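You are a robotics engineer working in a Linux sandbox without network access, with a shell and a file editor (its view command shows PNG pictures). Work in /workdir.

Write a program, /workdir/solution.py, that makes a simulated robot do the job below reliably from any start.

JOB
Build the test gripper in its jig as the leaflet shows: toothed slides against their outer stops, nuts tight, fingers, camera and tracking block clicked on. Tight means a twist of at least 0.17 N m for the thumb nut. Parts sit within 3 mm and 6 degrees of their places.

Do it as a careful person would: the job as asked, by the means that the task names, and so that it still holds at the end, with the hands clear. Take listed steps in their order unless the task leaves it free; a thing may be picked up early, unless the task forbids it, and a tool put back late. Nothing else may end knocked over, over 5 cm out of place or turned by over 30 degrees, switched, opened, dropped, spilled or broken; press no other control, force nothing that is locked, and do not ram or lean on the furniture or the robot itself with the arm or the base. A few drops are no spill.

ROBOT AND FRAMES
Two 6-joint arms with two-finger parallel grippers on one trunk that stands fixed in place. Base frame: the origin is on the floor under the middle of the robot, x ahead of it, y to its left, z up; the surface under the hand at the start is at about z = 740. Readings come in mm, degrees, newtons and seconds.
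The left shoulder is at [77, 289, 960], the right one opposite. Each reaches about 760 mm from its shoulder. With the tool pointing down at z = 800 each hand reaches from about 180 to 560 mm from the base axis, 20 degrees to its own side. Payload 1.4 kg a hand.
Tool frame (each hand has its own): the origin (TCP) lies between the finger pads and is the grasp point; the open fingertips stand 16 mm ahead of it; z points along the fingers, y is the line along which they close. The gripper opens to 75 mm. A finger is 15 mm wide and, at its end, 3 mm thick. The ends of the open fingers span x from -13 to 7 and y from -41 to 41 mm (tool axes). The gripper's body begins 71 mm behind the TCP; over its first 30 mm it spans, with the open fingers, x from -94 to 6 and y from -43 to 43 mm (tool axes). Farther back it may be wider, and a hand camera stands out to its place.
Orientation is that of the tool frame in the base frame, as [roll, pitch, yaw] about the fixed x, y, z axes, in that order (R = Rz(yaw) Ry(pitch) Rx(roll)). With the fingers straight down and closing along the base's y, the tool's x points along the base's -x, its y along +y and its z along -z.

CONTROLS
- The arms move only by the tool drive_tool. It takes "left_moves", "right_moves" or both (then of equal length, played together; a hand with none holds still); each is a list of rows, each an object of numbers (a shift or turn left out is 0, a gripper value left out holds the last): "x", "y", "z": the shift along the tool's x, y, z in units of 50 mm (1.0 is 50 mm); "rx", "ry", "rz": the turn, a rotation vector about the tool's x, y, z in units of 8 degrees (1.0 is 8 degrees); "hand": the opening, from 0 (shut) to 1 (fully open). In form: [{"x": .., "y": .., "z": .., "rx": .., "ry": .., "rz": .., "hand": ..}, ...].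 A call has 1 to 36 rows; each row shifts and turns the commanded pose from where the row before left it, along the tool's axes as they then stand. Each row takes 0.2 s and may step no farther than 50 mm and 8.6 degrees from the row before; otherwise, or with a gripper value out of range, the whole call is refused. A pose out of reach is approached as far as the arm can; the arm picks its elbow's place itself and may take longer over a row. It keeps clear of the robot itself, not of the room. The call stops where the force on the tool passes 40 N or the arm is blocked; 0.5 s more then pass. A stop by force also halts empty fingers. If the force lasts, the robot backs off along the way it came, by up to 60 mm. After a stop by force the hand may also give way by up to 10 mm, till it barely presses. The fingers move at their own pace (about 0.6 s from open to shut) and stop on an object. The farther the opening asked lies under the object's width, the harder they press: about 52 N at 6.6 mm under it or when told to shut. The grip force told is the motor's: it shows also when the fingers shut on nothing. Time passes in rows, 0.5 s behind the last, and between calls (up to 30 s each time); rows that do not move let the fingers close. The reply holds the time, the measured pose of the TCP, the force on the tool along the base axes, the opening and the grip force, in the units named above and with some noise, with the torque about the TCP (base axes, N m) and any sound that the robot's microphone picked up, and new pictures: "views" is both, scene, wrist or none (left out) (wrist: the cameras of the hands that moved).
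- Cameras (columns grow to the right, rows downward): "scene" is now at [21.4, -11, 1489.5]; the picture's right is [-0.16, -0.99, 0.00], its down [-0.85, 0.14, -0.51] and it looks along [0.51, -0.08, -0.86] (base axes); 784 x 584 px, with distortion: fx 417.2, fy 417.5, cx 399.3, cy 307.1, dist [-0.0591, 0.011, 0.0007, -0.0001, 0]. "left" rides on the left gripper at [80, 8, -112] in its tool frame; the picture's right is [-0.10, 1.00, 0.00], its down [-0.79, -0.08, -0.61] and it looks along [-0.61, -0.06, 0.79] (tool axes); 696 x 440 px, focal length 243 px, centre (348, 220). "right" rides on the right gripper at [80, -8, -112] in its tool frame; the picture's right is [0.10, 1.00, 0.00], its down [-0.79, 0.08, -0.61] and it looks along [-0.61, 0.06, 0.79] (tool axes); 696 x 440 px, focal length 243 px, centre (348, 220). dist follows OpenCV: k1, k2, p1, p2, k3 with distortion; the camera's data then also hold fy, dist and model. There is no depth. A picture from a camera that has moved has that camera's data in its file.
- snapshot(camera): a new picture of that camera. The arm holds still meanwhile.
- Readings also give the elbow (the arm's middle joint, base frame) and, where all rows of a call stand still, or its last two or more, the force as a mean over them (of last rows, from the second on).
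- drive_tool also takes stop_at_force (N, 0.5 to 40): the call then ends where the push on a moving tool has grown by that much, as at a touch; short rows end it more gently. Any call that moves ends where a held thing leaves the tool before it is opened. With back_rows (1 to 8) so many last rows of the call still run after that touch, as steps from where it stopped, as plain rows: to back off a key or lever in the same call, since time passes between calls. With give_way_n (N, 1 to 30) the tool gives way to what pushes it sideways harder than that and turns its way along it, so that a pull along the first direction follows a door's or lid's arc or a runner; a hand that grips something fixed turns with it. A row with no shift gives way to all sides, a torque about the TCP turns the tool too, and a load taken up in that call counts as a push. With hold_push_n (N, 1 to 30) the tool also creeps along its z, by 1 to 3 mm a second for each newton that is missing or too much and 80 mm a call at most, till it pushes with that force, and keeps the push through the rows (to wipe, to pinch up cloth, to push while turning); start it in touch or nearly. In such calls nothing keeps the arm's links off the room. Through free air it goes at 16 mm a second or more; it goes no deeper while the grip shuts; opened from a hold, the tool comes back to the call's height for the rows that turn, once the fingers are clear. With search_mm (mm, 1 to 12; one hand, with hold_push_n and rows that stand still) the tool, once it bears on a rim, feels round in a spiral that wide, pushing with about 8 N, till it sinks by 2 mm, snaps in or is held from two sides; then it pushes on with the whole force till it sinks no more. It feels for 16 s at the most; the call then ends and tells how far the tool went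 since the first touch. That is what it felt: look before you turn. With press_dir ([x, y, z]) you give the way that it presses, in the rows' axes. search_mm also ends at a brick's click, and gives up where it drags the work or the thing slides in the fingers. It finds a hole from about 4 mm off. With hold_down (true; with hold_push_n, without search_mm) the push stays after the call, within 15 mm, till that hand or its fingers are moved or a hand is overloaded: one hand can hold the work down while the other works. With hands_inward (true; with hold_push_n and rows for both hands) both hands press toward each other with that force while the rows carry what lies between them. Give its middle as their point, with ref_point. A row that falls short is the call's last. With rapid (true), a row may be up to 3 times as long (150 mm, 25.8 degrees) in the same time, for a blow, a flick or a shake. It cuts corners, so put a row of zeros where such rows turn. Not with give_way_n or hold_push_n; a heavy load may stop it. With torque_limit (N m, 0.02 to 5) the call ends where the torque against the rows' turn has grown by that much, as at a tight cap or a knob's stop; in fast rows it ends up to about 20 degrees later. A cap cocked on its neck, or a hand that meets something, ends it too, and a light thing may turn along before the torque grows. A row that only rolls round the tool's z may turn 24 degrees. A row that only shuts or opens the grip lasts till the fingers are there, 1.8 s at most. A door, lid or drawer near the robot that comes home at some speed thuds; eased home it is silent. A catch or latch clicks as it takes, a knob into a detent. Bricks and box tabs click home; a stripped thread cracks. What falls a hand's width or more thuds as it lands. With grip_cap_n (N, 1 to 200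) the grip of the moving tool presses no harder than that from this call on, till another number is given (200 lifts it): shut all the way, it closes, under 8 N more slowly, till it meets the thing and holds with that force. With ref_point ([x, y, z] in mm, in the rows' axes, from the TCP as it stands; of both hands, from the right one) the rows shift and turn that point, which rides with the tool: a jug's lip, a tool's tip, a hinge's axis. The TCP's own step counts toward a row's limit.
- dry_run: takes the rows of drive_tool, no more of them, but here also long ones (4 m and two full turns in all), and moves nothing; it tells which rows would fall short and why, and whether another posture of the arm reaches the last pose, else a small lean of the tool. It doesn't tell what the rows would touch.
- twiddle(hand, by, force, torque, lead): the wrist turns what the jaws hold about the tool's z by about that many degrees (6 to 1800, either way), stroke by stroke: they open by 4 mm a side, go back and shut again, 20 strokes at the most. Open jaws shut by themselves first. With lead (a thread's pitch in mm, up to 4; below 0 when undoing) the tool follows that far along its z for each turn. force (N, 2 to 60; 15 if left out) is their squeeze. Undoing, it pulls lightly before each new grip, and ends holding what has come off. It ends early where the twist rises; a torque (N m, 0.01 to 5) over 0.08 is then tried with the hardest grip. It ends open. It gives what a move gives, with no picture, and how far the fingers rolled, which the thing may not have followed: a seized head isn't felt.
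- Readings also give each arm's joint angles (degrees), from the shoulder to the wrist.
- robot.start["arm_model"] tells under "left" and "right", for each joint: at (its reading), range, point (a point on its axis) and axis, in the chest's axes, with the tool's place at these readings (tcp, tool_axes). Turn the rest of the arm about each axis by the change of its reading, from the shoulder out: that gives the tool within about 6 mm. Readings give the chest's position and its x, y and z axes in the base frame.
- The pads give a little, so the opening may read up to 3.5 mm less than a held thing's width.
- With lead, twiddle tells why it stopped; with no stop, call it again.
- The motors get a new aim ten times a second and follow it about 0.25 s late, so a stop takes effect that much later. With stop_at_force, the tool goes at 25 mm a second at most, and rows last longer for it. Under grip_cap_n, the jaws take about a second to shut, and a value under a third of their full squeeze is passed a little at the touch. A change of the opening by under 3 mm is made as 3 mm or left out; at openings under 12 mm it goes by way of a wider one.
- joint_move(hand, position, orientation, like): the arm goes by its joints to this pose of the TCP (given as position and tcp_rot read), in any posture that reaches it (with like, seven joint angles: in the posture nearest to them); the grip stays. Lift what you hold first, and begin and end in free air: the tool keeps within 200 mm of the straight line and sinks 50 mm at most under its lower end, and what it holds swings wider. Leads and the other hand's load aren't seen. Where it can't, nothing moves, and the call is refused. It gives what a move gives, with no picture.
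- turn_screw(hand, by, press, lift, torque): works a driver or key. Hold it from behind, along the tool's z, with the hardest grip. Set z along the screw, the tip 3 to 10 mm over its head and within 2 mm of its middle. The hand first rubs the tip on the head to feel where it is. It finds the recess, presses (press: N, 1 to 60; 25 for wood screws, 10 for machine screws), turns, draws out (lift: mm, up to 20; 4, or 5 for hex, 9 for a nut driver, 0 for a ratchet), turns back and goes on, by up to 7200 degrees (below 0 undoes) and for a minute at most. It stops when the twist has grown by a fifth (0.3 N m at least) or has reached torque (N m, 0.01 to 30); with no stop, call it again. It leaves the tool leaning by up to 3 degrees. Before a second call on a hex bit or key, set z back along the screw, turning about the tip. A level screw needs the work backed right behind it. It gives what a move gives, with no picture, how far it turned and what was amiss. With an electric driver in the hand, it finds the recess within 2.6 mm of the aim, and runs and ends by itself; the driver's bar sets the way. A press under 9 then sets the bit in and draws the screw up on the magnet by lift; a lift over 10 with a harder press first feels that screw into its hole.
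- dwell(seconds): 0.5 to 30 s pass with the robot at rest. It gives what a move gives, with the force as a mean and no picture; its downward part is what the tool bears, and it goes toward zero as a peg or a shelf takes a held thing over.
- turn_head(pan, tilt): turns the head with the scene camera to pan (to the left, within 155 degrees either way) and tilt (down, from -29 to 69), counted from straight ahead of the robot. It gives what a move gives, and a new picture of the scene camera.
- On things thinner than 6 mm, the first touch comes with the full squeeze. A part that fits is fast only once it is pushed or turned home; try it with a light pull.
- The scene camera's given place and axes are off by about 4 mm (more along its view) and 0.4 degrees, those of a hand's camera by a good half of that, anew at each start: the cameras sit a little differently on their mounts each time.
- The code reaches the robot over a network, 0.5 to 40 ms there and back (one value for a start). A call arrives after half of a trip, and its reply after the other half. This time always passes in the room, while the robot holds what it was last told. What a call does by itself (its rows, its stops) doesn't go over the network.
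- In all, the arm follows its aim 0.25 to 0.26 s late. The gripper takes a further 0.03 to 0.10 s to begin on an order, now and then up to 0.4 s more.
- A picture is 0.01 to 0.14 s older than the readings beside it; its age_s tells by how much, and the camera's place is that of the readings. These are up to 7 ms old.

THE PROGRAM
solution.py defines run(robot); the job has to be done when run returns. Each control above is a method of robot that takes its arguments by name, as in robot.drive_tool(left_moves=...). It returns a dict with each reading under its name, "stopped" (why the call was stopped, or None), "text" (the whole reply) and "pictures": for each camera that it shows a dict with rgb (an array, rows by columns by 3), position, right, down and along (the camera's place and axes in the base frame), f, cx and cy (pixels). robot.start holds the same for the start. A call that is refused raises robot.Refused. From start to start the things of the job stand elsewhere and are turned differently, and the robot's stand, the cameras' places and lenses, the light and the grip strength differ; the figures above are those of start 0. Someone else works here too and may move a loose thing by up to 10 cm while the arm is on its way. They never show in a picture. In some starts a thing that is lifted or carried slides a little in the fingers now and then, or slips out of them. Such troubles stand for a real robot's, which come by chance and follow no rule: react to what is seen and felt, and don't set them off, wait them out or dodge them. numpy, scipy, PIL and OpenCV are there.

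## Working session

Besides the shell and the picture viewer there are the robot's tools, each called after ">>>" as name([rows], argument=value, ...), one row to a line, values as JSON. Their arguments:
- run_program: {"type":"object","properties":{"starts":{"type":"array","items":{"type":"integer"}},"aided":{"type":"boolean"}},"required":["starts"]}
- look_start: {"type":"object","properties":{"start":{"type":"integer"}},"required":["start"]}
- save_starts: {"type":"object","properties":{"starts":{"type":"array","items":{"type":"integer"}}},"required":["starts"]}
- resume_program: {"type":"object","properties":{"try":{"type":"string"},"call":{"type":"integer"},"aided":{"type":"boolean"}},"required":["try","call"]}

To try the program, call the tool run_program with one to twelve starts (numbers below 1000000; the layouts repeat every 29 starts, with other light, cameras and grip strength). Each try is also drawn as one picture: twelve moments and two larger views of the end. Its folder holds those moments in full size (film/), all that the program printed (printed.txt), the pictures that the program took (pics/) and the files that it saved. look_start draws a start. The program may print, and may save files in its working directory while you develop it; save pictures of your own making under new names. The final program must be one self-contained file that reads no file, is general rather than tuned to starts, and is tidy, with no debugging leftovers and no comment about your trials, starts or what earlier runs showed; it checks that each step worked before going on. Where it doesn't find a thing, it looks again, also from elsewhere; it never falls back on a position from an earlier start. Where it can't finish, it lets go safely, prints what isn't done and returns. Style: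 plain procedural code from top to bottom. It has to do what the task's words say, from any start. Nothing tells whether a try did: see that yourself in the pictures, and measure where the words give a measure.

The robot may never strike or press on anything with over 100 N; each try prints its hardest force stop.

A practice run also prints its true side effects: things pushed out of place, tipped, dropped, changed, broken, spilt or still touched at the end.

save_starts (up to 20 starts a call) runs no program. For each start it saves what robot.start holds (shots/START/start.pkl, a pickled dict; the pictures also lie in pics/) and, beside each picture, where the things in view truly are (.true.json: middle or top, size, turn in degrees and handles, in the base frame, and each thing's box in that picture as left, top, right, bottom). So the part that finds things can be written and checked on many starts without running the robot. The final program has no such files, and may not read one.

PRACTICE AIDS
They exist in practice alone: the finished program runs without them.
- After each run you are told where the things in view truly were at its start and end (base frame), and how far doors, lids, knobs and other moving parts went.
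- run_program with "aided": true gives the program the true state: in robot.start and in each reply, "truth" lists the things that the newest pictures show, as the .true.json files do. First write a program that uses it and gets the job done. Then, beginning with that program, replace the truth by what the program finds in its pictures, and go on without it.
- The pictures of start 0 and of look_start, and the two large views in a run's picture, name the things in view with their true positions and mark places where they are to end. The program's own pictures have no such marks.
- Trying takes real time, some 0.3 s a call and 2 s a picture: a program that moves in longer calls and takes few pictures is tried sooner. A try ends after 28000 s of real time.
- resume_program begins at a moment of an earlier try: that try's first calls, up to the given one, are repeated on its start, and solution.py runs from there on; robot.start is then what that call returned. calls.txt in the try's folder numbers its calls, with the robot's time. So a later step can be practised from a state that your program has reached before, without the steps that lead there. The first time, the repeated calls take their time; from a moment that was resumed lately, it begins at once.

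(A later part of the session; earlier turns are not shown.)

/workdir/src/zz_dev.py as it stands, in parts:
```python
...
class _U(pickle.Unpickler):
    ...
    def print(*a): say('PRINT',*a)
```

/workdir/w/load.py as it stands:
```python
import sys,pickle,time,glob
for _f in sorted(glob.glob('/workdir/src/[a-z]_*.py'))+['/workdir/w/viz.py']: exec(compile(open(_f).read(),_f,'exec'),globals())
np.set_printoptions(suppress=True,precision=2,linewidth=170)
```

```bash
cd /workdir && cat src/k_work.py
```

```text
# ---------------------------------------------------------------------------
# Taking hold of a part, setting it down and letting go
# The joints trail their aim by friction. After a run-up they do so alike each time, so it can be allowed for.
# ---------------------------------------------------------------------------

RAKE_PUSH = 5.0


def run_up(hand, near, goal, opening):
    """A joint offset from which every joint comes to near the way it goes on to the goal."""
    q, around = readings_for(hand, near), surroundings(hand)
    back = readings_for(hand, between(near, goal, -1 / gap(near, goal)[0])) - q
    for distance in (15, 25, 35):
        offset = np.where(back > 0, 1, -1) * np.maximum(distance * np.abs(back), 2 * SLACK + 0.3)
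        offset = np.clip(q + offset, JOINT_LOW + 1, JOINT_HIGH - 1) - q
        if room_at(hand, q + offset, around, opening, 10.0) > 5:
            break
    return offset


def note_lag(hand, share=0.6):
    arm = ARMS[hand]
    arm["lag"] = share * (arm["q"] - aimed_at(hand)) + (1 - share) * arm.get("lag", 0)


def line_up(hand, near, goal, opening=None):
    """Goes to near on the way to a goal, with a run-up, and notes the lag."""
    q = readings_for(hand, near)
    ARMS[hand]["run-up"] = run_up(hand, near, goal, opening)
    travel(hand, q + ARMS[hand]["run-up"], opening)
    move(hand, [q], NEAR)
    note_lag(hand, 1)


def close_in(hand, near, goal):
    """Goes back to repeat the run-up, and on through near to the goal."""
    arm, q = ARMS[hand], readings_for(hand, near)
    path = np.vstack([q, q + arm["run-up"], q, straight(hand, near, goal)])
    move(hand, path - arm["lag"], NEAR)


def go_straight(hand, goal, pace=NEAR):
    move(hand, straight(hand, place_of(hand), goal), pace)


def tool_for(thing, T):
    """The pose to ask of a hand so that the part it holds comes to a pose."""
    return T @ inverse(from_twist(ARMS[thing["parent"]]["errors"][JITTER]) @ thing["pose"])


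def face(thing, hand, near, goal, opening):
    """Lines a hand up for a part, and makes sure that the part is still there."""
    before = place_of(thing)
    park(OTHER[hand])
    line_up(hand, near, goal, opening)
    look(hand)
    if not thing["seen"]:
        lose(thing)
    if not thing["seen"] or gap(before, place_of(thing))[0] > 6:
        raise Trouble(f"the {thing['kind']} is not where it was")


def reach_for(thing, plan):
    """Sets the open jaws round a part."""
    hand, goal = plan["hand"], place_of(thing) @ plan["tool"]
    face(thing, hand, standoff(goal), goal, plan["opening"])
    for allowed in (1.2, 1.6, 2.2, 3.0):
        goal = place_of(thing) @ plan["tool"]
        close_in(hand, standoff(goal), goal)
        note_lag(hand)
        look(hand)
        say('  at grasp: miss',to_twist(inverse(place_of(thing) @ plan["tool"]) @ place_of(hand)),'lag',ARMS[hand]['lag'])
        miss = length((inverse(place_of(thing) @ plan["tool"]) @ place_of(hand))[:3, 3] * [1, 0.7, 1])
        if thing["seen"] is False or miss > 8:
            break
        if miss < allowed:
            return
    raise Trouble(f"the jaws did not get round the {thing['kind']}")


def grip(thing, plan):
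    """Shuts the jaws on a part, which they centre and turn square to themselves."""
    hand, before = plan["hand"], place_of(plan["hand"])
    WORLD["handled"].add(thing["kind"])
    set_jaws(hand, 0)
    say('  width',ARMS[hand]["opening"],plan["width"],DEV['last'][hand+'_grasp_force'],to_twist(inverse(before)@place_of(hand)))
    excess = ARMS[hand]["opening"] - plan["width"]
    if not -5 < excess < (15 if plan["to"] is None else 2.5):
        set_jaws(hand, plan["opening"])
        raise Trouble(f"the jaws did not close on the {thing['kind']} as planned")
    hand_over(thing, hand)
    ARMS[hand]["width"] = ARMS[hand]["opening"]
    if excess > 2.5:
        return loosen(thing, place_of(hand), [2, 2, 2, 6, 6, 6])
    frame = thing["pose"] @ plan["grip"]
    pinched = turn_onto(frame[:3, 1], Y_AXIS) @ frame
    pinched[:3, 3] = frame[:3, 3] * [1, 0, 1]
    if gap(frame, pinched)[1] > 5:
        thing["pose"] = pinched @ inverse(plan["grip"])
        loosen(thing, place_of(hand), [2, 0, 2, 0, 5, 0])
    loosen(thing, place_of(hand), [0.3, 3, 0.3, 4, 1, 4])
    hold_to(thing, plan["grip"], pinched, [50, 0.3, 50, 1.1, 50, 1.1])
    if KINDS[thing["kind"]].get("rolls"):
        loosen(thing, place_of(thing), [0, 0, 0, 0, 0, 6])


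def check_hold(thing):
    """Looks at the part in the hand; returns whether it has slid."""
    hand, before = thing["parent"], thing["pose"]
    look(hand)
    if ARMS[hand]["opening"] < 1.5:
        forget(thing)
    if held_by(hand) is not thing or ARMS[hand]["opening"] < ARMS[hand]["width"] - 3:
        raise Trouble(f"the {thing['kind']} slipped out of the hand")
    distance, angle = gap(before, thing["pose"])
    return distance > 1.5 or angle > 1.5


def pick(thing, plan, shunned):
    """Takes a part and lifts it; a grasp that fails is noted among the shunned."""
    hand = plan["hand"]
    shunned.append(plan["tool"])
    reach_for(thing, plan)
    grip(thing, plan)
    shunned.pop()
    go_straight(hand, shift(z=plan["lift"]) @ place_of(hand))
    check_hold(thing)
    say('  in hand',thing['seen'],to_twist(plan["tool"] @ thing["pose"]),np.sqrt(np.diag(WORLD['cov'])[thing['slot']]))


def let_go(hand, opening, falls=0.0):
    """Opens the jaws, draws them back and looks at what they held, which may fall by so much."""
    thing = held_by(hand)
    if thing:
        hand_over(thing, None)
        thing.pop("play", None)
        thing["pose"] = shift(z=-falls) @ thing["pose"]
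        loosen(thing, np.eye(4), [0.7, 0.7, 0.7 + falls / 3, 1.5, 1.5, 1.5])
    set_jaws(hand, opening)
    go_straight(hand, standoff(place_of(hand)))
    look(hand)


def set_down(thing, T, opening):
    """Stands a held part on the table."""
    hand = thing["parent"]
    for _ in range(3):
        line_up(hand, tool_for(thing, shift(z=15) @ T), tool_for(thing, T))
        if not check_hold(thing):
            break
    close_in(hand, tool_for(thing, shift(z=15) @ T), tool_for(thing, shift(z=-2.5) @ T))
    let_go(hand, opening)
    if not thing["seen"]:
        lose(thing)


def rake(thing, hand, tool, way):
    """Draws a part over the table with the tips of the shut jaws on its top."""
    face(thing, hand, shift(z=20) @ place_of(thing) @ tool, place_of(thing) @ tool, 0)
    WORLD["handled"].add(thing["kind"])
    start = place_of(thing) @ tool
    close_in(hand, shift(z=20) @ start, start)
    path = np.vstack([aimed_at(hand), straight(hand, start, shift(*way) @ start) - ARMS[hand]["lag"]])
    pull = RAKE_PUSH * (0.4 * unit(way) - UP)
    aims = [loaded(hand, q, true_frames(hand, q)[6][:3, 3], pull if i else -RAKE_PUSH * UP) for i, q in enumerate(path)]
    lose(thing)
    move(hand, aims[:1] + aims + [path[-1], raised(hand, path[-1], 30)], NEAR / 2)


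# ---------------------------------------------------------------------------
# Fitting a part into its seat
# ---------------------------------------------------------------------------

HOVER, DIP = 9.0, 6.0  # how far above the work the run-up ends, and how far into it a first try goes
SNAP_PUSHES = (14, 18, 22, 27, 32)
PECKS = [(0, 0), (0, 0), (-1.5, 0), (1.5, 0), (0, 1.2), (0, -1.2), (-3, 0), (3, 0), (-1.5, 1.2), (1.5, -1.2),
         (-1.5, -1.2), (1.5, 1.2)]  # along and across the camera's line of sight, along which it judges worst


def seat_of(step, turn=np.eye(4)):
    return place_of(WORLD["built"][step["on"]]) @ step["seat"] @ turn


def miss_of(thing, step):
    """How a part stands as against the nearest of its seats: a shift and a turn in the seat's axes."""
    return min((to_twist(inverse(seat) @ place_of(thing)) for seat in seat_of(step, alike(step["kind"]))),
               key=lambda twist: length(twist[3:]))


def loaded(hand, q, point, force, torque=(0, 0, 0)):
    """The aim with which an arm that is held at q bears on a point with a force and a torque, in base axes."""
    rates = joint_rates(hand, true_frames(hand, q), point)
    torques = np.degrees(rates[:3].T @ force) / 1000 + rates[3:].T @ torque
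    return q + torques * (1 / STIFFNESS + np.maximum(ARMS[hand]["errors"][SAG], 0))


def note_touch():
    """The housing has some play in the jig, and the slides have some along their guides."""
    loosen(WORLD["housing"], np.eye(4), [0.15, 0.15, 0.02, 0.03, 0.03, 0.1])
    for slide in things_of("slide"):
        if slide["parent"] is WORLD["housing"]:
            loosen(slide, place_of(slide), [0.4, 0, 0, 0, 0, 0])


def press(thing, q, force, wiggle=0.0):
    """Bears down on a held part from an aim, wiggling it round and about its axis. The load is taken off again
    within the call, or the arm would count as blocked."""
    hand, point = thing["parent"], place_of(thing)[:3, 3]
    sways = wiggle * rz(np.arange(0, 720, 90) if wiggle else np.zeros(2))[:, :3, 0]
    twists = 0.03 * wiggle * np.sin(np.arange(len(sways)))
    path = [loaded(hand, q, point, sway - force * UP, twist * UP) for sway, twist in zip(sways, twists)]
    steady = loaded(hand, q, point, -force * UP)
    drive(hand, [steady] + path + [steady, q], CARRY)
    note_touch()


def has_snapped(step):
    return step["snaps"] and WORLD["snapped"]


def enter(thing, step, turn, peck):
    """One try at starting a held part into its seat; returns whether it went in."""
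    hand, entry = thing["parent"], step["entry"]
    started = (entry + max(entry - DIP, step["free"])) / 2

    def at(height):
        return tool_for(thing, shift(*peck, height) @ seat_of(step, turn))

    for allowed in (0.8, 1.0, 1.3, 2.0, 3.0):
        close_in(hand, at(entry + HOVER), at(entry + 4))
        note_lag(hand)
        check_hold(thing)
        say('  hover',peck,miss_of(thing,step),ARMS[hand]['lag'])
        if length((place_of(thing) - shift(*peck) @ seat_of(step))[:2, 3]) < allowed:
            break
    path = straight(hand, place_of(hand), at(entry - DIP)) - ARMS[hand]["lag"]
    move(hand, path, NEAR)
    note_touch()
    check_hold(thing)
    say('  dip',miss_of(thing,step))
    if miss_of(thing, step)[2] > started:
        press(thing, path[-1], 5 if thing["shape"]["reach"] < 45 else 3, 1.5)
        check_hold(thing)
        say('  nudged',miss_of(thing,step))
    return miss_of(thing, step)[2] < started or has_snapped(step)


def push_home(thing, step, turn, height):
    """Leads a started part down to a height over its seat and pushes it if need be; returns whether it is home."""
    hand = thing["parent"]
    path = straight(hand, place_of(hand), tool_for(thing, shift(z=height - 1) @ seat_of(step, turn))) - ARMS[hand]["lag"]
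    move(hand, path, NEAR)
    for force in (0, 6) + (SNAP_PUSHES if step["snaps"] else (8, 10)):
        if force:
            press(thing, path[-1], force, 1.5 * (force <= 10))
        check_hold(thing)
        say('  pushed',force,miss_of(thing,step),ARMS[hand]['force'])
        over = miss_of(thing, step)[2] - height
        if WORLD["snapped"] if step["snaps"] else over < (2.5 if force else 1.5):
            return True
        if force > 6 and over > step["free"] + 4:
            break
    return False


def lowest_hold(thing, step, turn, opening):
    """How far over its seat a part has to be let go for the jaws to stay clear of the work."""
    around = thing_shapes()
    for height in np.arange(0, step["drop"], 1.0):
        tool = shift(z=height) @ seat_of(step, turn) @ inverse(thing["pose"])
        if all(clearance(jaw_shapes(tool, width), around, 1.0) > 0.7 for width in (ARMS[thing["parent"]]["opening"], opening)):
            return height
    return step["drop"]


def build_on(thing, step):
    """Notes a part as part of the work."""
    mate = WORLD["built"][step["on"]]
    hand_over(thing, mate)
    thing.pop("play", None)
    seat = min(step["seat"] @ alike(step["kind"]), key=lambda seat: gap(seat, thing["pose"])[1])
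    loosen(thing, np.eye(4), [0.2, 0.2, 0.2 + abs(miss_of(thing, step)[2]), 0.3, 0.3, 0.3])
    hold_to(thing, np.eye(4), seat, [0.3, 0.3, 0.3, 0.4, 0.4, 0.7])
    WORLD["built"][step["label"]] = thing
    note_touch()


def put_in(thing, step, plan):
    """Fits a held part into its seat and lets go of it."""
    hand, turn, jams = thing["parent"], alike(step["kind"])[plan["seat"]], 0
    for _ in range(3):
        near = tool_for(thing, shift(z=step["entry"] + HOVER + 3) @ seat_of(step, turn))
        line_up(hand, near, shift(z=-10) @ near)
        if not check_hold(thing):
            break
    sight = rz(heading((place_of(thing) - place_of(hand) @ CAMERA_MOUNT[hand])[:, 3]))[:2, :2]
    for peck in PECKS:
        if enter(thing, step, turn, sight @ peck):
            if step["kind"] == "nut":
                return let_go(hand, plan["release"])
            height = lowest_hold(thing, step, turn, plan["release"])
            thing["play"] = [0, 0, 3, 0, 0, 0]
            if push_home(thing, step, turn, height):
                if step["snaps"]:
                    build_on(thing, step)
                return let_go(hand, plan["release"], max(0.0, miss_of(thing, step)[2]))
            go_straight(hand, tool_for(thing, shift(z=step["entry"] + HOVER) @ seat_of(step, turn)))
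            del thing["play"]
            jams += 1
            if jams == 3:
                break
    raise Trouble(f"the {step['label']} does not go in")


def snap_on(thing, step, plan):
    """Once a part has been heard to snap on it belongs to the work, whatever comes after, and is never pulled at."""
    WORLD["snapped"] = False
    try:
        put_in(thing, step, plan)
    finally:
        if WORLD["snapped"] and step["label"] not in WORLD["built"]:
            forget(thing)
            THINGS.append(thing)
            build_on(thing, step)
```

```bash
cd /workdir && cat w/v.py | head -40; ls runs/055_start47/v04[6-9]*; python3 w/v.py 55_47 tcp 60 471 475 477 480 raw
```

```text
"""v.py RUN kind half n1 n2 ... : zoomed views (raw on top, overlay below); RUN may be 20 or 20_0"""
exec(open('/workdir/w/load.py').read())
def run_dir(run):
    a=str(run).split('_'); return sorted(glob.glob(f'/workdir/runs/{int(a[0]):03d}_start'+(a[1] if len(a)>1 else '*')))[0]
def load_view(run,n):
    d=pickle.load(open(f'{run_dir(run)}/v{int(n):04d}.pkl','rb'))
    rgb=cv2.imdecode(d['png'],1)
    v=dict(rgb=rgb,smooth=cv2.GaussianBlur(rgb.astype(np.float32),(0,0),0.6),f=d['f'],centre=d['centre'],told=d['told'],fields={},camera=d['camera'])
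    back=inverse(d['C']); S=[(KINDS[k]['shape'],T) for k,T in d['things']]; names=[k for k,T in d['things']]
    for h,(T,o) in d['hands'].items():
        for b,U in hand_shapes(T,o)[:3]: S.append((b,back@U)); names.append('hand')
    return v,S,names,d
if __name__=='__main__':
    run,kind,half=sys.argv[1],sys.argv[2],float(sys.argv[3]); top=[];bot=[]; ns=[a for a in sys.argv[4:] if a!='raw']
    px=min(520,1500//len(ns))
    for n in ns:
        v,S,names,d=load_view(run,n)
        items=[(b,T,[p for j,p in enumerate(S) if j!=i]) for i,(b,T) in enumerate(S) if names[i] not in('table','leaflet')]
        if kind=='tcp': c=(inverse(d['C'])@d['hands'][d['camera']][0]@shift(z=12))[:3,3]
        else: c=min([apply(T,b['centre']) for (b,T),k in zip(S,names) if k==kind],key=length)
        top.append(draw(v,items,c,half,px,dots=False)); bot.append(draw(v,items,c,half,px))
    grid(top+([] if 'raw' in sys.argv else bot),len(ns),'a',ns+ns)
runs/055_start47/v0461.pkl
runs/055_start47/v0463.pkl
runs/055_start47/v0465.pkl
runs/055_start47/v0467.pkl
runs/055_start47/v0469.pkl
runs/055_start47/v0471.pkl
runs/055_start47/v0473.pkl
runs/055_start47/v0475.pkl
runs/055_start47/v0477.pkl
runs/055_start47/v0480.pkl
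runs/055_start47/v0483.pkl
runs/055_start47/v0485.pkl
runs/055_start47/v0487.pkl
runs/055_start47/v0489.pkl
runs/055_start47/v0491.pkl
runs/055_start47/v0493.pkl
runs/055_start47/v0495.pkl
runs/055_start47/v0497.pkl
runs/055_start47/v0499.pkl
```

View /workdir/w/a.png

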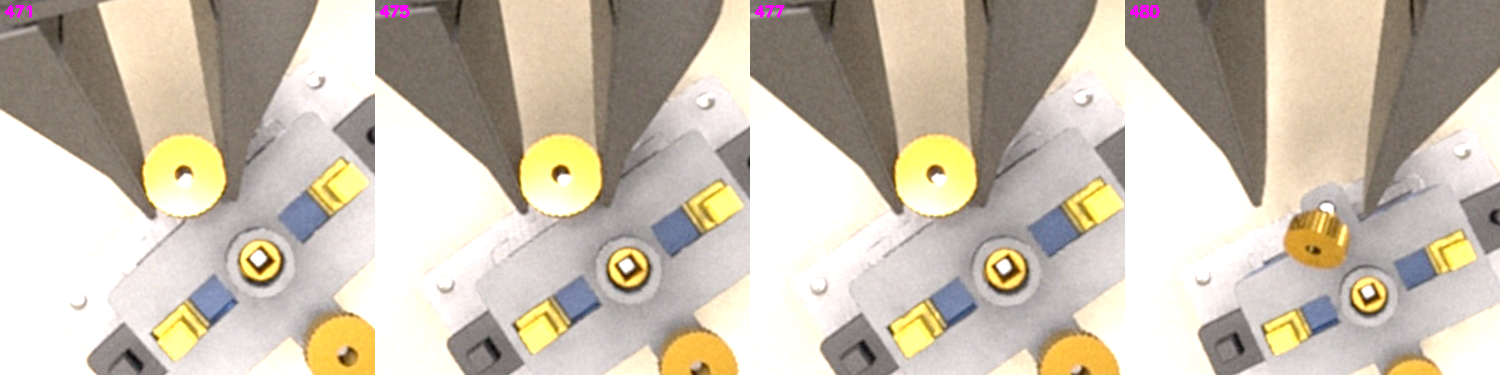

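```bash
cd /workdir && grep -n "nut" src/c_kit.py | head -20; cat > w/nutz.py <<'E'
import glob,re
for d in sorted(glob.glob('/workdir/runs/05[035]_start*')):
    L=open(d+'/out.txt',errors='ignore').read().split('\n'); on=False; seq=[]
    for l in L:
        if 'CHECKPOINT s7' in l or 'CHECKPOINT s8' in l: on=True; seq=[]; first=True
        if not on: continue
        m=re.search(r'  (dip|nudged|nut True) \[(.*?)\]',l)
        if m:
            v=[float(x) for x in m.group(2).split()]
            seq.append(f"{m.group(1)[:3]} {v[2]:.1f}({(v[0]**2+v[1]**2)**.5:.1f})")
            if m.group(1)=='nut True': print(d[-11:],' '.join(seq)); on=False
E
python3 w/nutz.py
```

```text
84:def nut_shape():
176:    "nut": dict(shape=nut_shape(), colours=[YELLOW], turns=24,
208:    leaflet_step("far thumb nut", "nut", "housing", shift(0, 38, 64), 8, free=6),
209:    leaflet_step("near thumb nut", "nut", "housing", shift(0, -38, 64), 8, free=6),
050_start10 dip 5.6(0.4) nut 6.2(1.0)
050_start10 dip 6.4(0.5) nut 6.6(0.3)
050_start11 dip 6.4(0.8) nut 6.5(0.8)
050_start11 dip 5.6(0.5) nut 6.8(0.5)
050_start20 dip 6.1(1.2) nut 6.3(1.1)
050_start20 dip 6.7(0.6) nut 6.7(0.5)
050_start21 dip 6.4(0.8) nut 6.6(0.6)
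050_start21 dip 6.0(0.1) nut 7.0(0.1)
050_start22 dip 6.4(0.3) nut 6.6(0.2)
050_start22 dip 6.1(0.1) nut 7.0(0.2)
050_start23 dip 6.2(1.0) nut 6.2(0.7)
050_start23 dip 6.0(0.1) nut 7.0(0.4)
050_start24 dip 6.1(1.4) nut 6.6(0.6)
050_start24 dip 5.2(0.8) nut 7.4(0.5)
050_start25 dip 6.2(0.6) nut 6.0(0.4)
050_start25 dip 7.0(0.6) nut 6.9(0.4)
050_start26 dip 6.2(0.9) nut 6.3(0.6)
050_start26 dip 5.9(0.4) nut 6.4(0.4)
/050_start8 dip 6.0(1.3) nut 6.4(0.7)
/050_start8 dip 6.4(0.2) nut 6.7(0.4)
/050_start9 dip 6.4(0.9) nut 6.5(0.5)
/050_start9 dip 6.7(0.6) nut 6.4(1.1)
053_start29 dip 6.1(1.5) nut 6.4(1.1)
053_start29 dip 6.4(0.6) nut 7.1(0.5)
053_start30 dip 6.4(0.7) nut 6.5(0.7)
053_start30 dip 5.7(0.2) nut 6.9(0.4)
053_start31 dip 6.0(1.2) nut 6.2(1.0)
053_start31 dip 6.5(0.1) nut 6.8(0.3)
053_start32 dip 6.2(1.0) nut 6.6(0.6)
053_start32 dip 5.5(0.1) nut 6.9(0.4)
053_start33 dip 6.2(1.5) nut 6.6(0.9)
053_start33 dip 6.8(0.3) nut 7.1(0.3)
053_start34 dip 6.5(0.2) nut 6.4(0.3)
053_start34 dip 6.6(0.4) nut 7.1(0.5)
053_start35 dip 6.1(0.9) nut 6.6(0.5)
053_start35 dip 5.5(0.3) nut 6.7(0.1)
053_start36 dip 6.3(1.2) nut 6.6(0.4)
053_start36 dip 6.2(0.4) nut 7.2(0.5)
053_start41 dip 6.4(0.9) nut 6.5(0.7)
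053_start41 dip 5.8(0.1) nut 6.8(0.4)
053_start54 dip 6.1(1.4) nut 6.0(0.9)
053_start54 dip 6.7(0.4) nut 7.1(0.5)
053_start56 dip 5.6(0.5) nut 6.1(0.1)
053_start56 dip 5.9(0.2) nut 6.8(0.1)
053_start57 dip 6.5(0.6) nut 6.6(0.4)
053_start57 dip 6.8(0.2) nut 6.9(0.4)
055_start42 dip 6.1(1.3) nut 6.3(0.8)
055_start42 dip 6.6(0.9) nut 6.8(0.6)
055_start43 dip 6.6(0.6) nut 6.5(0.4)
055_start43 dip 5.5(0.4) nut 7.0(0.4)
055_start44 dip 6.2(1.1) nut 6.4(0.6)
055_start44 dip 6.3(0.1) nut 7.1(0.1)
055_start45 dip 5.7(0.5) nut 6.9(0.3)
055_start45 dip 6.0(0.8) nut 7.0(0.3)
055_start46 dip 6.0(1.2) nut 6.3(0.6)
055_start46 dip 5.7(0.5) nut 7.0(0.2)
055_start47 dip 6.0(1.5) nut 6.2(1.0)
055_start48 dip 6.5(1.0) nut 6.2(1.0)
055_start48 dip 6.7(0.6) nut 6.8(0.8)
055_start64 dip 6.3(0.9) nut 6.6(0.4)
055_start64 dip 6.0(0.6) nut 7.0(0.5)
055_start83 dip 6.1(1.4) nut 6.0(0.8)
055_start83 dip 6.8(1.3) nut 7.0(0.7)
055_start86 dip 6.4(0.7) nut 6.5(0.5)
055_start86 dip 7.0(0.1) nut 7.0(0.5)
```

```bash
cd /workdir && python3 w/v.py 55_47 nut 20 461 469 471 475 477 480
```

```text
(no output)
```

View /workdir/w/a.png

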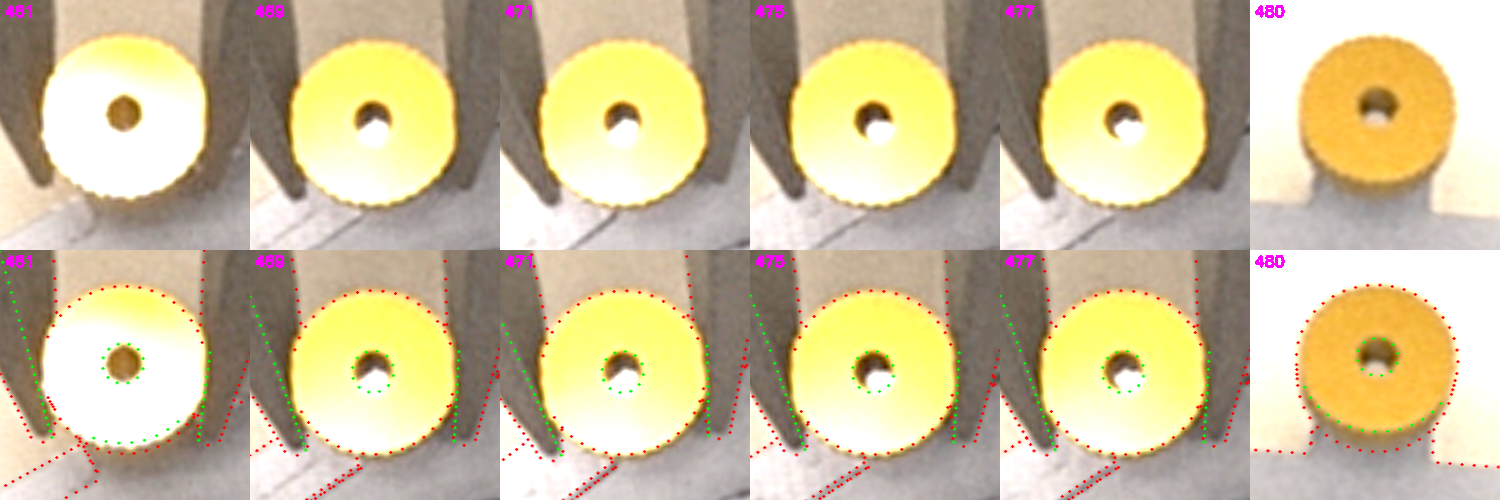

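```bash
cd /workdir && cat src/f_world.py
```

```text
# ---------------------------------------------------------------------------
# What is known: one Kalman filter over the arms' reading errors, the head camera and the things
# Its state is made of slots of six values. A thing's pose is given in its parent: the room, a hand or another thing.
# ---------------------------------------------------------------------------

ZERO, SAG, SHOULDER, MOUNT, DRIFT, JITTER = range(6)
ARM_DOUBT = np.array([[0.8, 0.8, 0.8, 3.2, 2.0, 2.2], [0.01, 0.03, 0.05, 0.2, 0.3, 0.5], [20.0, 20, 20, 0.3, 0.4, 0.3],
                      [2.0, 2.0, 2.0, 0.3, 0.3, 0.3], [0.07, 0.1, 0.1, 0.25, 0.25, 0.25],
                      [0.35, 0.35, 0.35, 0.1, 0.1, 0.1]])
USUAL_SAG = np.array([0, 0.045, 0.03, 0.34, 0.94, 0])  # degrees per N m
USUAL_DROOP = np.array([0, 0, 0, 0, -0.7, 0])  # of a shoulder
HEAD_SLOT, SLOTS = 12, 52
FIT_DOUBT = np.array([0.1, 0.1, 0.1, 0.15, 0.15, 0.15])

ARMS = {}
THINGS = []
WORLD = {}


class Trouble(Exception):
    """Something did not go as planned."""


def slot(index):
    return slice(6 * index, 6 * index + 6)


def arm_slot(hand, which):
    return slot(6 * HANDS.index(hand) + which)


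def reset_doubt(where, cov):
    WORLD["cov"][where, :] = WORLD["cov"][:, where] = 0
    WORLD["cov"][where, where] = cov


def variance(spread):
    return np.diag(np.square(np.array(spread, float)))


def begin(robot):
    THINGS.clear()
    WORLD.update(robot=robot, cov=np.zeros((6 * SLOTS, 6 * SLOTS)), head=np.zeros(6), clutter=[], examined=[],
                 built={}, tried=set(), handled=set(), snapped=False)
    reset_doubt(slot(HEAD_SLOT), variance([3, 3, 6, 0.4, 0.4, 0.4]))
    for hand in HANDS:
        home = shift(420, -315 * SIDE[hand], 835) @ DOWN
        ARMS[hand] = dict(errors=np.zeros((6, 6)), aim=read_pose(robot.start, hand), q=joints_for(hand, home))
        ARMS[hand]["errors"][[SAG, SHOULDER]] = USUAL_SAG, USUAL_DROOP
        for which, doubt in enumerate(ARM_DOUBT):
            reset_doubt(arm_slot(hand, which), variance(doubt))
    for hand in HANDS:
        trust_position(hand)
    take_readings(robot.start, HANDS)


def trust_position(hand):
    """Takes in that the tool's position reads nearly right in the middle of an arm's working space."""
    T, rates = relative((link_frames(hand, ARMS[hand]["q"])[6], 0), located(hand))
    H = np.linalg.inv(variance([2, 2, 2, 90, 90, 90]))
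    learn(rates, H, -H @ to_twist(T))


def read_pose(reply, hand):
    return pose(Rotation.from_euler("xyz", reply[hand + "_tcp_rot"], degrees=True).as_matrix(), reply[hand + "_position"])


def take_readings(reply, driven):
    """Notes a reply's readings. With a move, the part of an arm's error that depends on its posture fades."""
    for hand, arm in ARMS.items():
        q = joints_for(hand, read_pose(reply, hand))
        arm.update(opening=reply[hand + "_grip_width"], squeeze=reply[hand + "_grasp_force"])
        arm['force']=np.array(reply[hand + "_ft_force"])  # DEV
        if hand in driven or np.abs(q - arm["q"]).max() > 1:
            for which, kept in ((DRIFT, np.exp(-length(q - arm["q"]) / 40)), (JITTER, 0.0)):
                where = arm_slot(hand, which)
                arm["errors"][which] *= kept
                WORLD["cov"][where, :] *= kept
                WORLD["cov"][:, where] *= kept
                WORLD["cov"][where, where] += (1 - kept ** 2) * variance(ARM_DOUBT[which])
        arm["q"] = q


def joint_errors(hand, q):
    errors = ARMS[hand]["errors"]
    return errors[ZERO] + errors[SAG] * gravity_torques(hand, q) + errors[DRIFT]


def shoulder_error(hand):
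    return about(shoulder(hand), from_twist(ARMS[hand]["errors"][SHOULDER]))


def true_frames(hand, q):
    """Where links and tool truly are at these joint readings."""
    return shoulder_error(hand) @ np.array(link_frames(hand, q + joint_errors(hand, q)))


def readings_for(hand, T):
    """The joint readings at which the tool truly has these poses."""
    q = joints_for(hand, inverse(shoulder_error(hand)) @ T)
    reading = q - joint_errors(hand, q - joint_errors(hand, q))
    return np.where(q[..., 2:3] < JOINT_LOW[2] - 5, q, reading)


def located(of):
    """The pose of a hand, a thing or the room (None), and its twist per unit of each of the filter's values."""
    rates = np.zeros((6, 6 * SLOTS))
    if of is None:
        return np.eye(4), rates
    if isinstance(of, dict):
        parent, rates = located(of["parent"])
        T = parent @ of["pose"]
        rates[:, of["slot"]] = adjoint(T)
        return T, rates
    arm = ARMS[of]
    frames = true_frames(of, arm["q"])
    joints = joint_rates(of, frames)
    for which, part in ((ZERO, joints), (DRIFT, joints), (SAG, joints * gravity_torques(of, arm["q"])),
                        (SHOULDER, adjoint(shift(*shoulder(of)))), (JITTER, adjoint(frames[6]))):
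        rates[:, arm_slot(of, which)] = part
    return frames[6] @ from_twist(arm["errors"][JITTER]), rates


def place_of(of):
    if isinstance(of, dict):
        return of["pose"] if of["parent"] is None else place_of(of["parent"]) @ of["pose"]
    return true_frames(of, ARMS[of]["q"])[6] @ from_twist(ARMS[of]["errors"][JITTER])


def middle_of(thing):
    return apply(place_of(thing), thing["shape"]["centre"])


def camera_located(view):
    if view["camera"] == "scene":
        T, rates = view["told"] @ from_twist(WORLD["head"]), located(None)[1]
        rates[:, slot(HEAD_SLOT)] = adjoint(T)
        return T, rates
    hand = view["camera"]
    tool, rates = located(hand)
    T = tool @ CAMERA_MOUNT[hand] @ from_twist(ARMS[hand]["errors"][MOUNT])
    rates[:, arm_slot(hand, MOUNT)] = adjoint(T)
    return T, rates


def relative(first, second):
    """The second located thing as seen from the first, with the rates of its twist in its own frame."""
    return inverse(first[0]) @ second[0], adjoint(inverse(second[0])) @ (second[1] - first[1])


def learn(rates, H, g):
    """Takes in a measurement of rates @ state, given by its information matrix and gradient."""
    cross_cov = WORLD["cov"] @ rates.T
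    gain = cross_cov @ np.linalg.inv(np.eye(len(H)) + H @ rates @ cross_cov)
    change = gain @ g
    cov = WORLD["cov"] - gain @ H @ cross_cov.T
    WORLD.update(cov=(cov + cov.T) / 2, head=WORLD["head"] + change[slot(HEAD_SLOT)])
    for i, hand in enumerate(HANDS):
        ARMS[hand]["errors"] += change[36 * i:36 * i + 36].reshape(6, 6)
    for thing in THINGS:
        thing["pose"] = thing["pose"] @ from_twist(change[thing["slot"]])


def belief():
    """A copy of all that the filter holds."""
    return (WORLD["cov"].copy(), WORLD["head"], [ARMS[hand]["errors"].copy() for hand in HANDS],
            [thing["pose"] for thing in THINGS])


def believe(cov, head, errors, poses):
    WORLD.update(cov=cov.copy(), head=head)
    for hand, values in zip(HANDS, errors):
        ARMS[hand]["errors"] = values.copy()
    for thing, T in zip(THINGS, poses):
        thing["pose"] = T


def hold_to(thing, frame, wanted, spread):
    """Takes in that a frame on a thing has the wanted pose in its parent, within a spread along each of its axes."""
    rates = located(None)[1]
    rates[:, thing["slot"]] = adjoint(inverse(frame))
    H = np.linalg.inv(variance(spread))
    learn(rates, H, H @ to_twist(inverse(thing["pose"] @ frame) @ wanted))


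def doubt_about(thing, axes, spread):
    """The covariance, in a thing's frame, of a spread about its middle along axes given in the base frame."""
    A = adjoint(pose(place_of(thing)[:3, :3].T @ axes[:3, :3], thing["shape"]["centre"]))
    return A @ variance(spread) @ A.T


def loosen(thing, axes, spread):
    WORLD["cov"][thing["slot"], thing["slot"]] += doubt_about(thing, axes, spread)


def add_thing(kind, T, spread, parent=None, body=None):
    taken = [thing["slot"] for thing in THINGS]
    free = [slot(i) for i in range(HEAD_SLOT + 1, SLOTS) if slot(i) not in taken]
    if not free:
        raise Trouble("there are more things on the table than can be kept track of")
    thing = dict(kind=kind, shape=body or KINDS[kind]["shape"], pose=T, parent=parent, slot=free[0], seen=None)
    THINGS.append(thing)
    reset_doubt(thing["slot"], doubt_about(thing, np.eye(4), spread))
    return thing


def forget(thing):
    THINGS[:] = [other for other in THINGS if other is not thing]


def lose(thing):
    """Gives up a loose part as known, so that it is sought anew; until then the arms keep off its place."""
    if any(other is thing for other in THINGS) and is_loose(thing):
        forget(thing)
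        WORLD["clutter"].append((thing["shape"], thing["pose"]))


def hand_over(thing, parent):
    """Makes a thing ride with another parent from where it is."""
    T, rates = relative(located(parent), located(thing))
    change = np.eye(6 * SLOTS)
    change[thing["slot"]] = rates
    WORLD["cov"] = change @ WORLD["cov"] @ change.T
    thing.update(pose=T, parent=parent)


def things_of(kind):
    return [thing for thing in THINGS if thing["kind"] == kind]


def is_loose(thing):
    return "grips" in KINDS[thing["kind"]] and thing["parent"] is None


def is_held(thing):
    return isinstance(thing["parent"], str)


def held_by(hand):
    return next((thing for thing in THINGS if is_held(thing) and thing["parent"] == hand), None)


def arm_shapes(hand, q=None, opening=None):
    """An arm with what it holds, as a list of (shape, pose)."""
    frames = true_frames(hand, ARMS[hand]["q"] if q is None else q)
    tool = place_of(hand) if q is None else frames[6]
    held = [(thing["shape"], tool @ thing["pose"]) for thing in [held_by(hand)] if thing]
    return (held + hand_shapes(tool, ARMS[hand]["opening"] if opening is None else opening)
            + [(WRIST, frames[3]), (FOREARM, frames[2]), (UPPER_ARM, frames[1])])


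def thing_shapes(*but):
    """The things that are not in a hand, as a list of (shape, pose)."""
    return [(thing["shape"], place_of(thing)) for thing in THINGS
            if not is_held(thing) and not any(thing is other for other in but)]


def seen_from(camera, shapes):
    back = inverse(camera)
    return [(body, back @ T) for body, T in shapes]


def blockers(view, body=None):
    """All that can hide a shape from a view's camera, in that camera's frame."""
    shapes = thing_shapes()
    for hand in HANDS:
        shapes += [pair for pair in arm_shapes(hand) if hand != view["camera"] or pair[0] is not CAMERA_CASE]
    camera = camera_located(view)[0]
    return seen_from(camera, [(other, T) for other, T in shapes
                              if body is None or other is not body[0] or not np.allclose(T, body[1], atol=1e-6)])


def fit_located(view, body, where, extra=0.0):
    """Fits a located shape to a picture; extra is a covariance that widens the search."""
    T, rates = relative(camera_located(view), where)
    far = max(1.0, length(apply(T, body["centre"])) / 130)
    A = adjoint(shift(*body["centre"]))
    floor = A @ variance(FIT_DOUBT * np.repeat([far ** 1.5, far], 3)) @ A.T
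    fit = fit_edges(view, body, T, rates @ WORLD["cov"] @ rates.T + floor + extra, blockers(view, (body, where[0])))
    if fit:
        fit.update(rates=rates, floor=floor, pose=T @ from_twist(fit["twist"]))
    return fit


def tempered(fit):
    """A fit's information matrix and gradient, with what can't be trusted in any one picture allowed for."""
    temper = np.linalg.inv(np.eye(6) + fit["H"] @ fit["floor"])
    return temper @ fit["H"], temper @ fit["g"]


def likelihood(fit, extra=0.0):
    """The logarithm of how likely a fit is, given what was known before it and an extra covariance."""
    H, g = tempered(fit)
    cov = fit["rates"] @ WORLD["cov"] @ fit["rates"].T + extra
    M = np.eye(6) + H @ cov
    return (g @ cov @ np.linalg.solve(M, g) - np.linalg.slogdet(M)[1]) / 2


def take_in(fit):
    learn(fit["rates"], *tempered(fit))
```

```bash
cd /workdir && grep -a "SLID" runs/05[035]_start*/out.txt | sed -E 's/runs\///; s/\/out.txt:/ /; s/ t[0-9]+ r[0-9]+\]/]/' | cut -c1-110; grep -a -c "left the tool" runs/05[035]_start*/out.txt | grep -v ":0"
```

```text
050_start10 [640]    SLID camera [ 0.01  0.06 -0.64 -0.   -0.06  0.02] 0.61 0.75
050_start10 [640]    SLID camera [ 0.01  0.06 -0.64 -0.   -0.06  0.02] 0.61 0.75
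050_start20 [819]    SLID tip [ 0.35  0.66  2.1   2.24 -0.34 -0.23] 0.14 0.67
050_start21 [927]    SLID tip [-0.24 -0.72  1.51 -1.3   0.13  0.13] 0.19 0.87
050_start23 [650]    SLID block [ 0.07  0.21  1.52  0.26 -0.03  0.23] 0.43 0.62
050_start23 [773]    SLID finger [ 0.08  0.02 -0.63 -0.08  0.03  0.06] 0.76 0.85
050_start23 [859]    SLID tip [ 0.67 -0.04  1.57  0.14 -1.8  -0.11] 0.09 0.76
050_start23 [859]    SLID tip [ 0.67 -0.03  1.57  0.14 -1.83 -0.11] 0.09 0.76
050_start24 [150]    SLID pinion [-0.14 -0.21 -2.65 -0.46  0.7   0.14] 0.47 0.67
050_start24 [562]    SLID block [-1.01  0.02 -2.36  0.15  0.5  -0.17] 0.44 0.81
050_start24 [658]    SLID finger [-1.89  0.06 -2.31  0.2   1.88 -0.11] 0.6 0.8
050_start24 [744]    SLID tip [ 0.17 -0.66  1.77 -1.59 -0.22 -0.  ] 0.28 0.73
050_start24 [780]    SLID tip [ 0.61  0.1   1.54  0.2  -2.09 -0.08] 0.28 0.75
050_start25 [110]    SLID servo [ 0.03 -0.09  0.89 -0.21  0.04  0.05] 0.51 0.59
050_start26 [124]    SLID servo [ 0.79  0.31 -1.65 -0.14 -0.46 -0.16] 0.44 0.57
050_start26 [139]    SLID servo [1.51 0.22 3.07 0.11 0.54 0.75] 0.32 0.62
050_start26 [887]    SLID tip [-0.17 -0.73  0.6  -4.9   0.02 -0.05] 0.51 0.7
050_start8 [469]    SLID nut [-0.03  0.1  -1.19  0.54 -0.44  0.01] 0.3 0.58
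050_start9 [734]    SLID tip [-0.22 -0.82  1.24 -1.67  0.22  0.18] 0.26 0.77
053_start29 [607]    SLID block [-0.65 -0.03 -3.06 -0.2   3.33  0.02] 0.52 0.87
053_start30 [625]    SLID block [-0.26  0.08 -2.52  0.09 -0.59  0.  ] 0.46 0.58
053_start30 [625]    SLID block [-0.29  0.09 -2.53  0.08 -0.59 -0.  ] 0.46 0.58
053_start30 [658]    SLID block [-1.62  0.02 -0.87  0.08  6.52 -0.04] 0.58 0.73
053_start30 [675]    SLID block [-0.87  0.01  1.74  0.07  3.43 -0.06] 0.39 0.73
053_start30 [675]    SLID block [-0.85  0.01  1.75  0.06  3.39 -0.07] 0.39 0.73
053_start30 [1002]    SLID tip [-0.21  0.61  2.03  0.98  0.01 -0.15] 0.29 0.75
053_start31 [791]    SLID finger [-0.19  3.03 -0.83  3.63  0.14  0.19] 0.47 0.81
053_start32 [675]    SLID camera [ 0.22 -2.    1.77  0.7  -0.21 -0.06] 0.32 0.71
053_start54 [103]    SLID servo [ 0.02 -0.04  1.05 -0.1   0.05  0.06] 0.56 0.65
053_start54 [840]    SLID block [-1.22 -0.03 -0.85 -0.17  4.77 -0.03] 0.63 0.75
053_start54 [849]    SLID block [ 0.88 -0.02  0.75 -0.   -4.92 -0.04] 0.54 0.77
053_start54 [849]    SLID block [ 0.88 -0.02  0.75  0.   -4.94 -0.04] 0.54 0.77
053_start57 [669]    SLID block [ 0.3  -2.78 -1.48 -2.09 -0.17 -0.18] 0.21 0.81
053_start57 [866]    SLID finger [-0.39  0.04 -2.25  0.04  0.55  0.06] 0.61 0.8
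053_start57 [894]    SLID tip [ 0.22 -0.33  2.06 -0.8  -0.2  -0.1 ] 0.18 0.8
055_start42 [624]    SLID camera [ 0.1  -1.37 -0.41  2.83 -0.09  0.22] 0.41 0.68
055_start42 [781]    SLID tip [ 0.13  0.86  2.11  1.89 -0.08  0.09] 0.24 0.71
055_start42 [781]    SLID tip [ 0.13  0.86  2.12  1.89 -0.08  0.09] 0.24 0.71
055_start42 [803]    SLID tip [ 1.06 -0.23  1.09 -0.04 -3.9   0.04] 0.32 0.63
055_start43 [74]    SLID servo [-1.65 -0.34  0.1   0.01  8.28 -0.22] 0.31 0.49
055_start43 [76]    SLID servo [-1.49 -0.38  0.1  -0.01  7.96 -0.14] 0.29 0.48
055_start43 [88]    SLID servo [ 3.44  0.17 -2.29 -0.12 -5.65 -0.15] 0.48 0.63
055_start43 [88]    SLID servo [ 3.43  0.16 -2.3  -0.13 -5.63 -0.15] 0.48 0.63
055_start43 [804]    SLID tip [-0.14 -0.34  1.49 -0.47  0.18 -0.01] 0.23 0.78
055_start44 [108]    SLID servo [-0.03 -2.48 -1.16 -3.36  0.11 -0.06] 0.52 0.69
055_start44 [839]    SLID tip [-1.01 -0.11  1.95  0.73  3.19  0.1 ] 0.64 0.83
055_start44 [871]    SLID tip [-0.01 -0.63  1.25 -0.66 -0.02 -0.01] 0.18 0.73
055_start47 [463]    SLID nut [-1.92  1.09 -0.8   4.    7.11  0.02] 0.65 0.85
055_start48 [78]    SLID servo [ 0.02  0.03  1.12  0.03 -0.03 -0.05] 0.47 0.62
055_start83 [806]    SLID block [-0.09  0.01 -0.9  -0.34 -2.51 -0.01] 0.68 0.78
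055_start83 [1032]    SLID tip [-0.14 -0.66  1.27 -2.34  0.08  0.06] 0.39 0.94
runs/050_start21/out.txt:2
runs/050_start8/out.txt:2
runs/053_start35/out.txt:1
runs/053_start36/out.txt:1
runs/053_start56/out.txt:5
runs/053_start57/out.txt:2
runs/055_start44/out.txt:3
```

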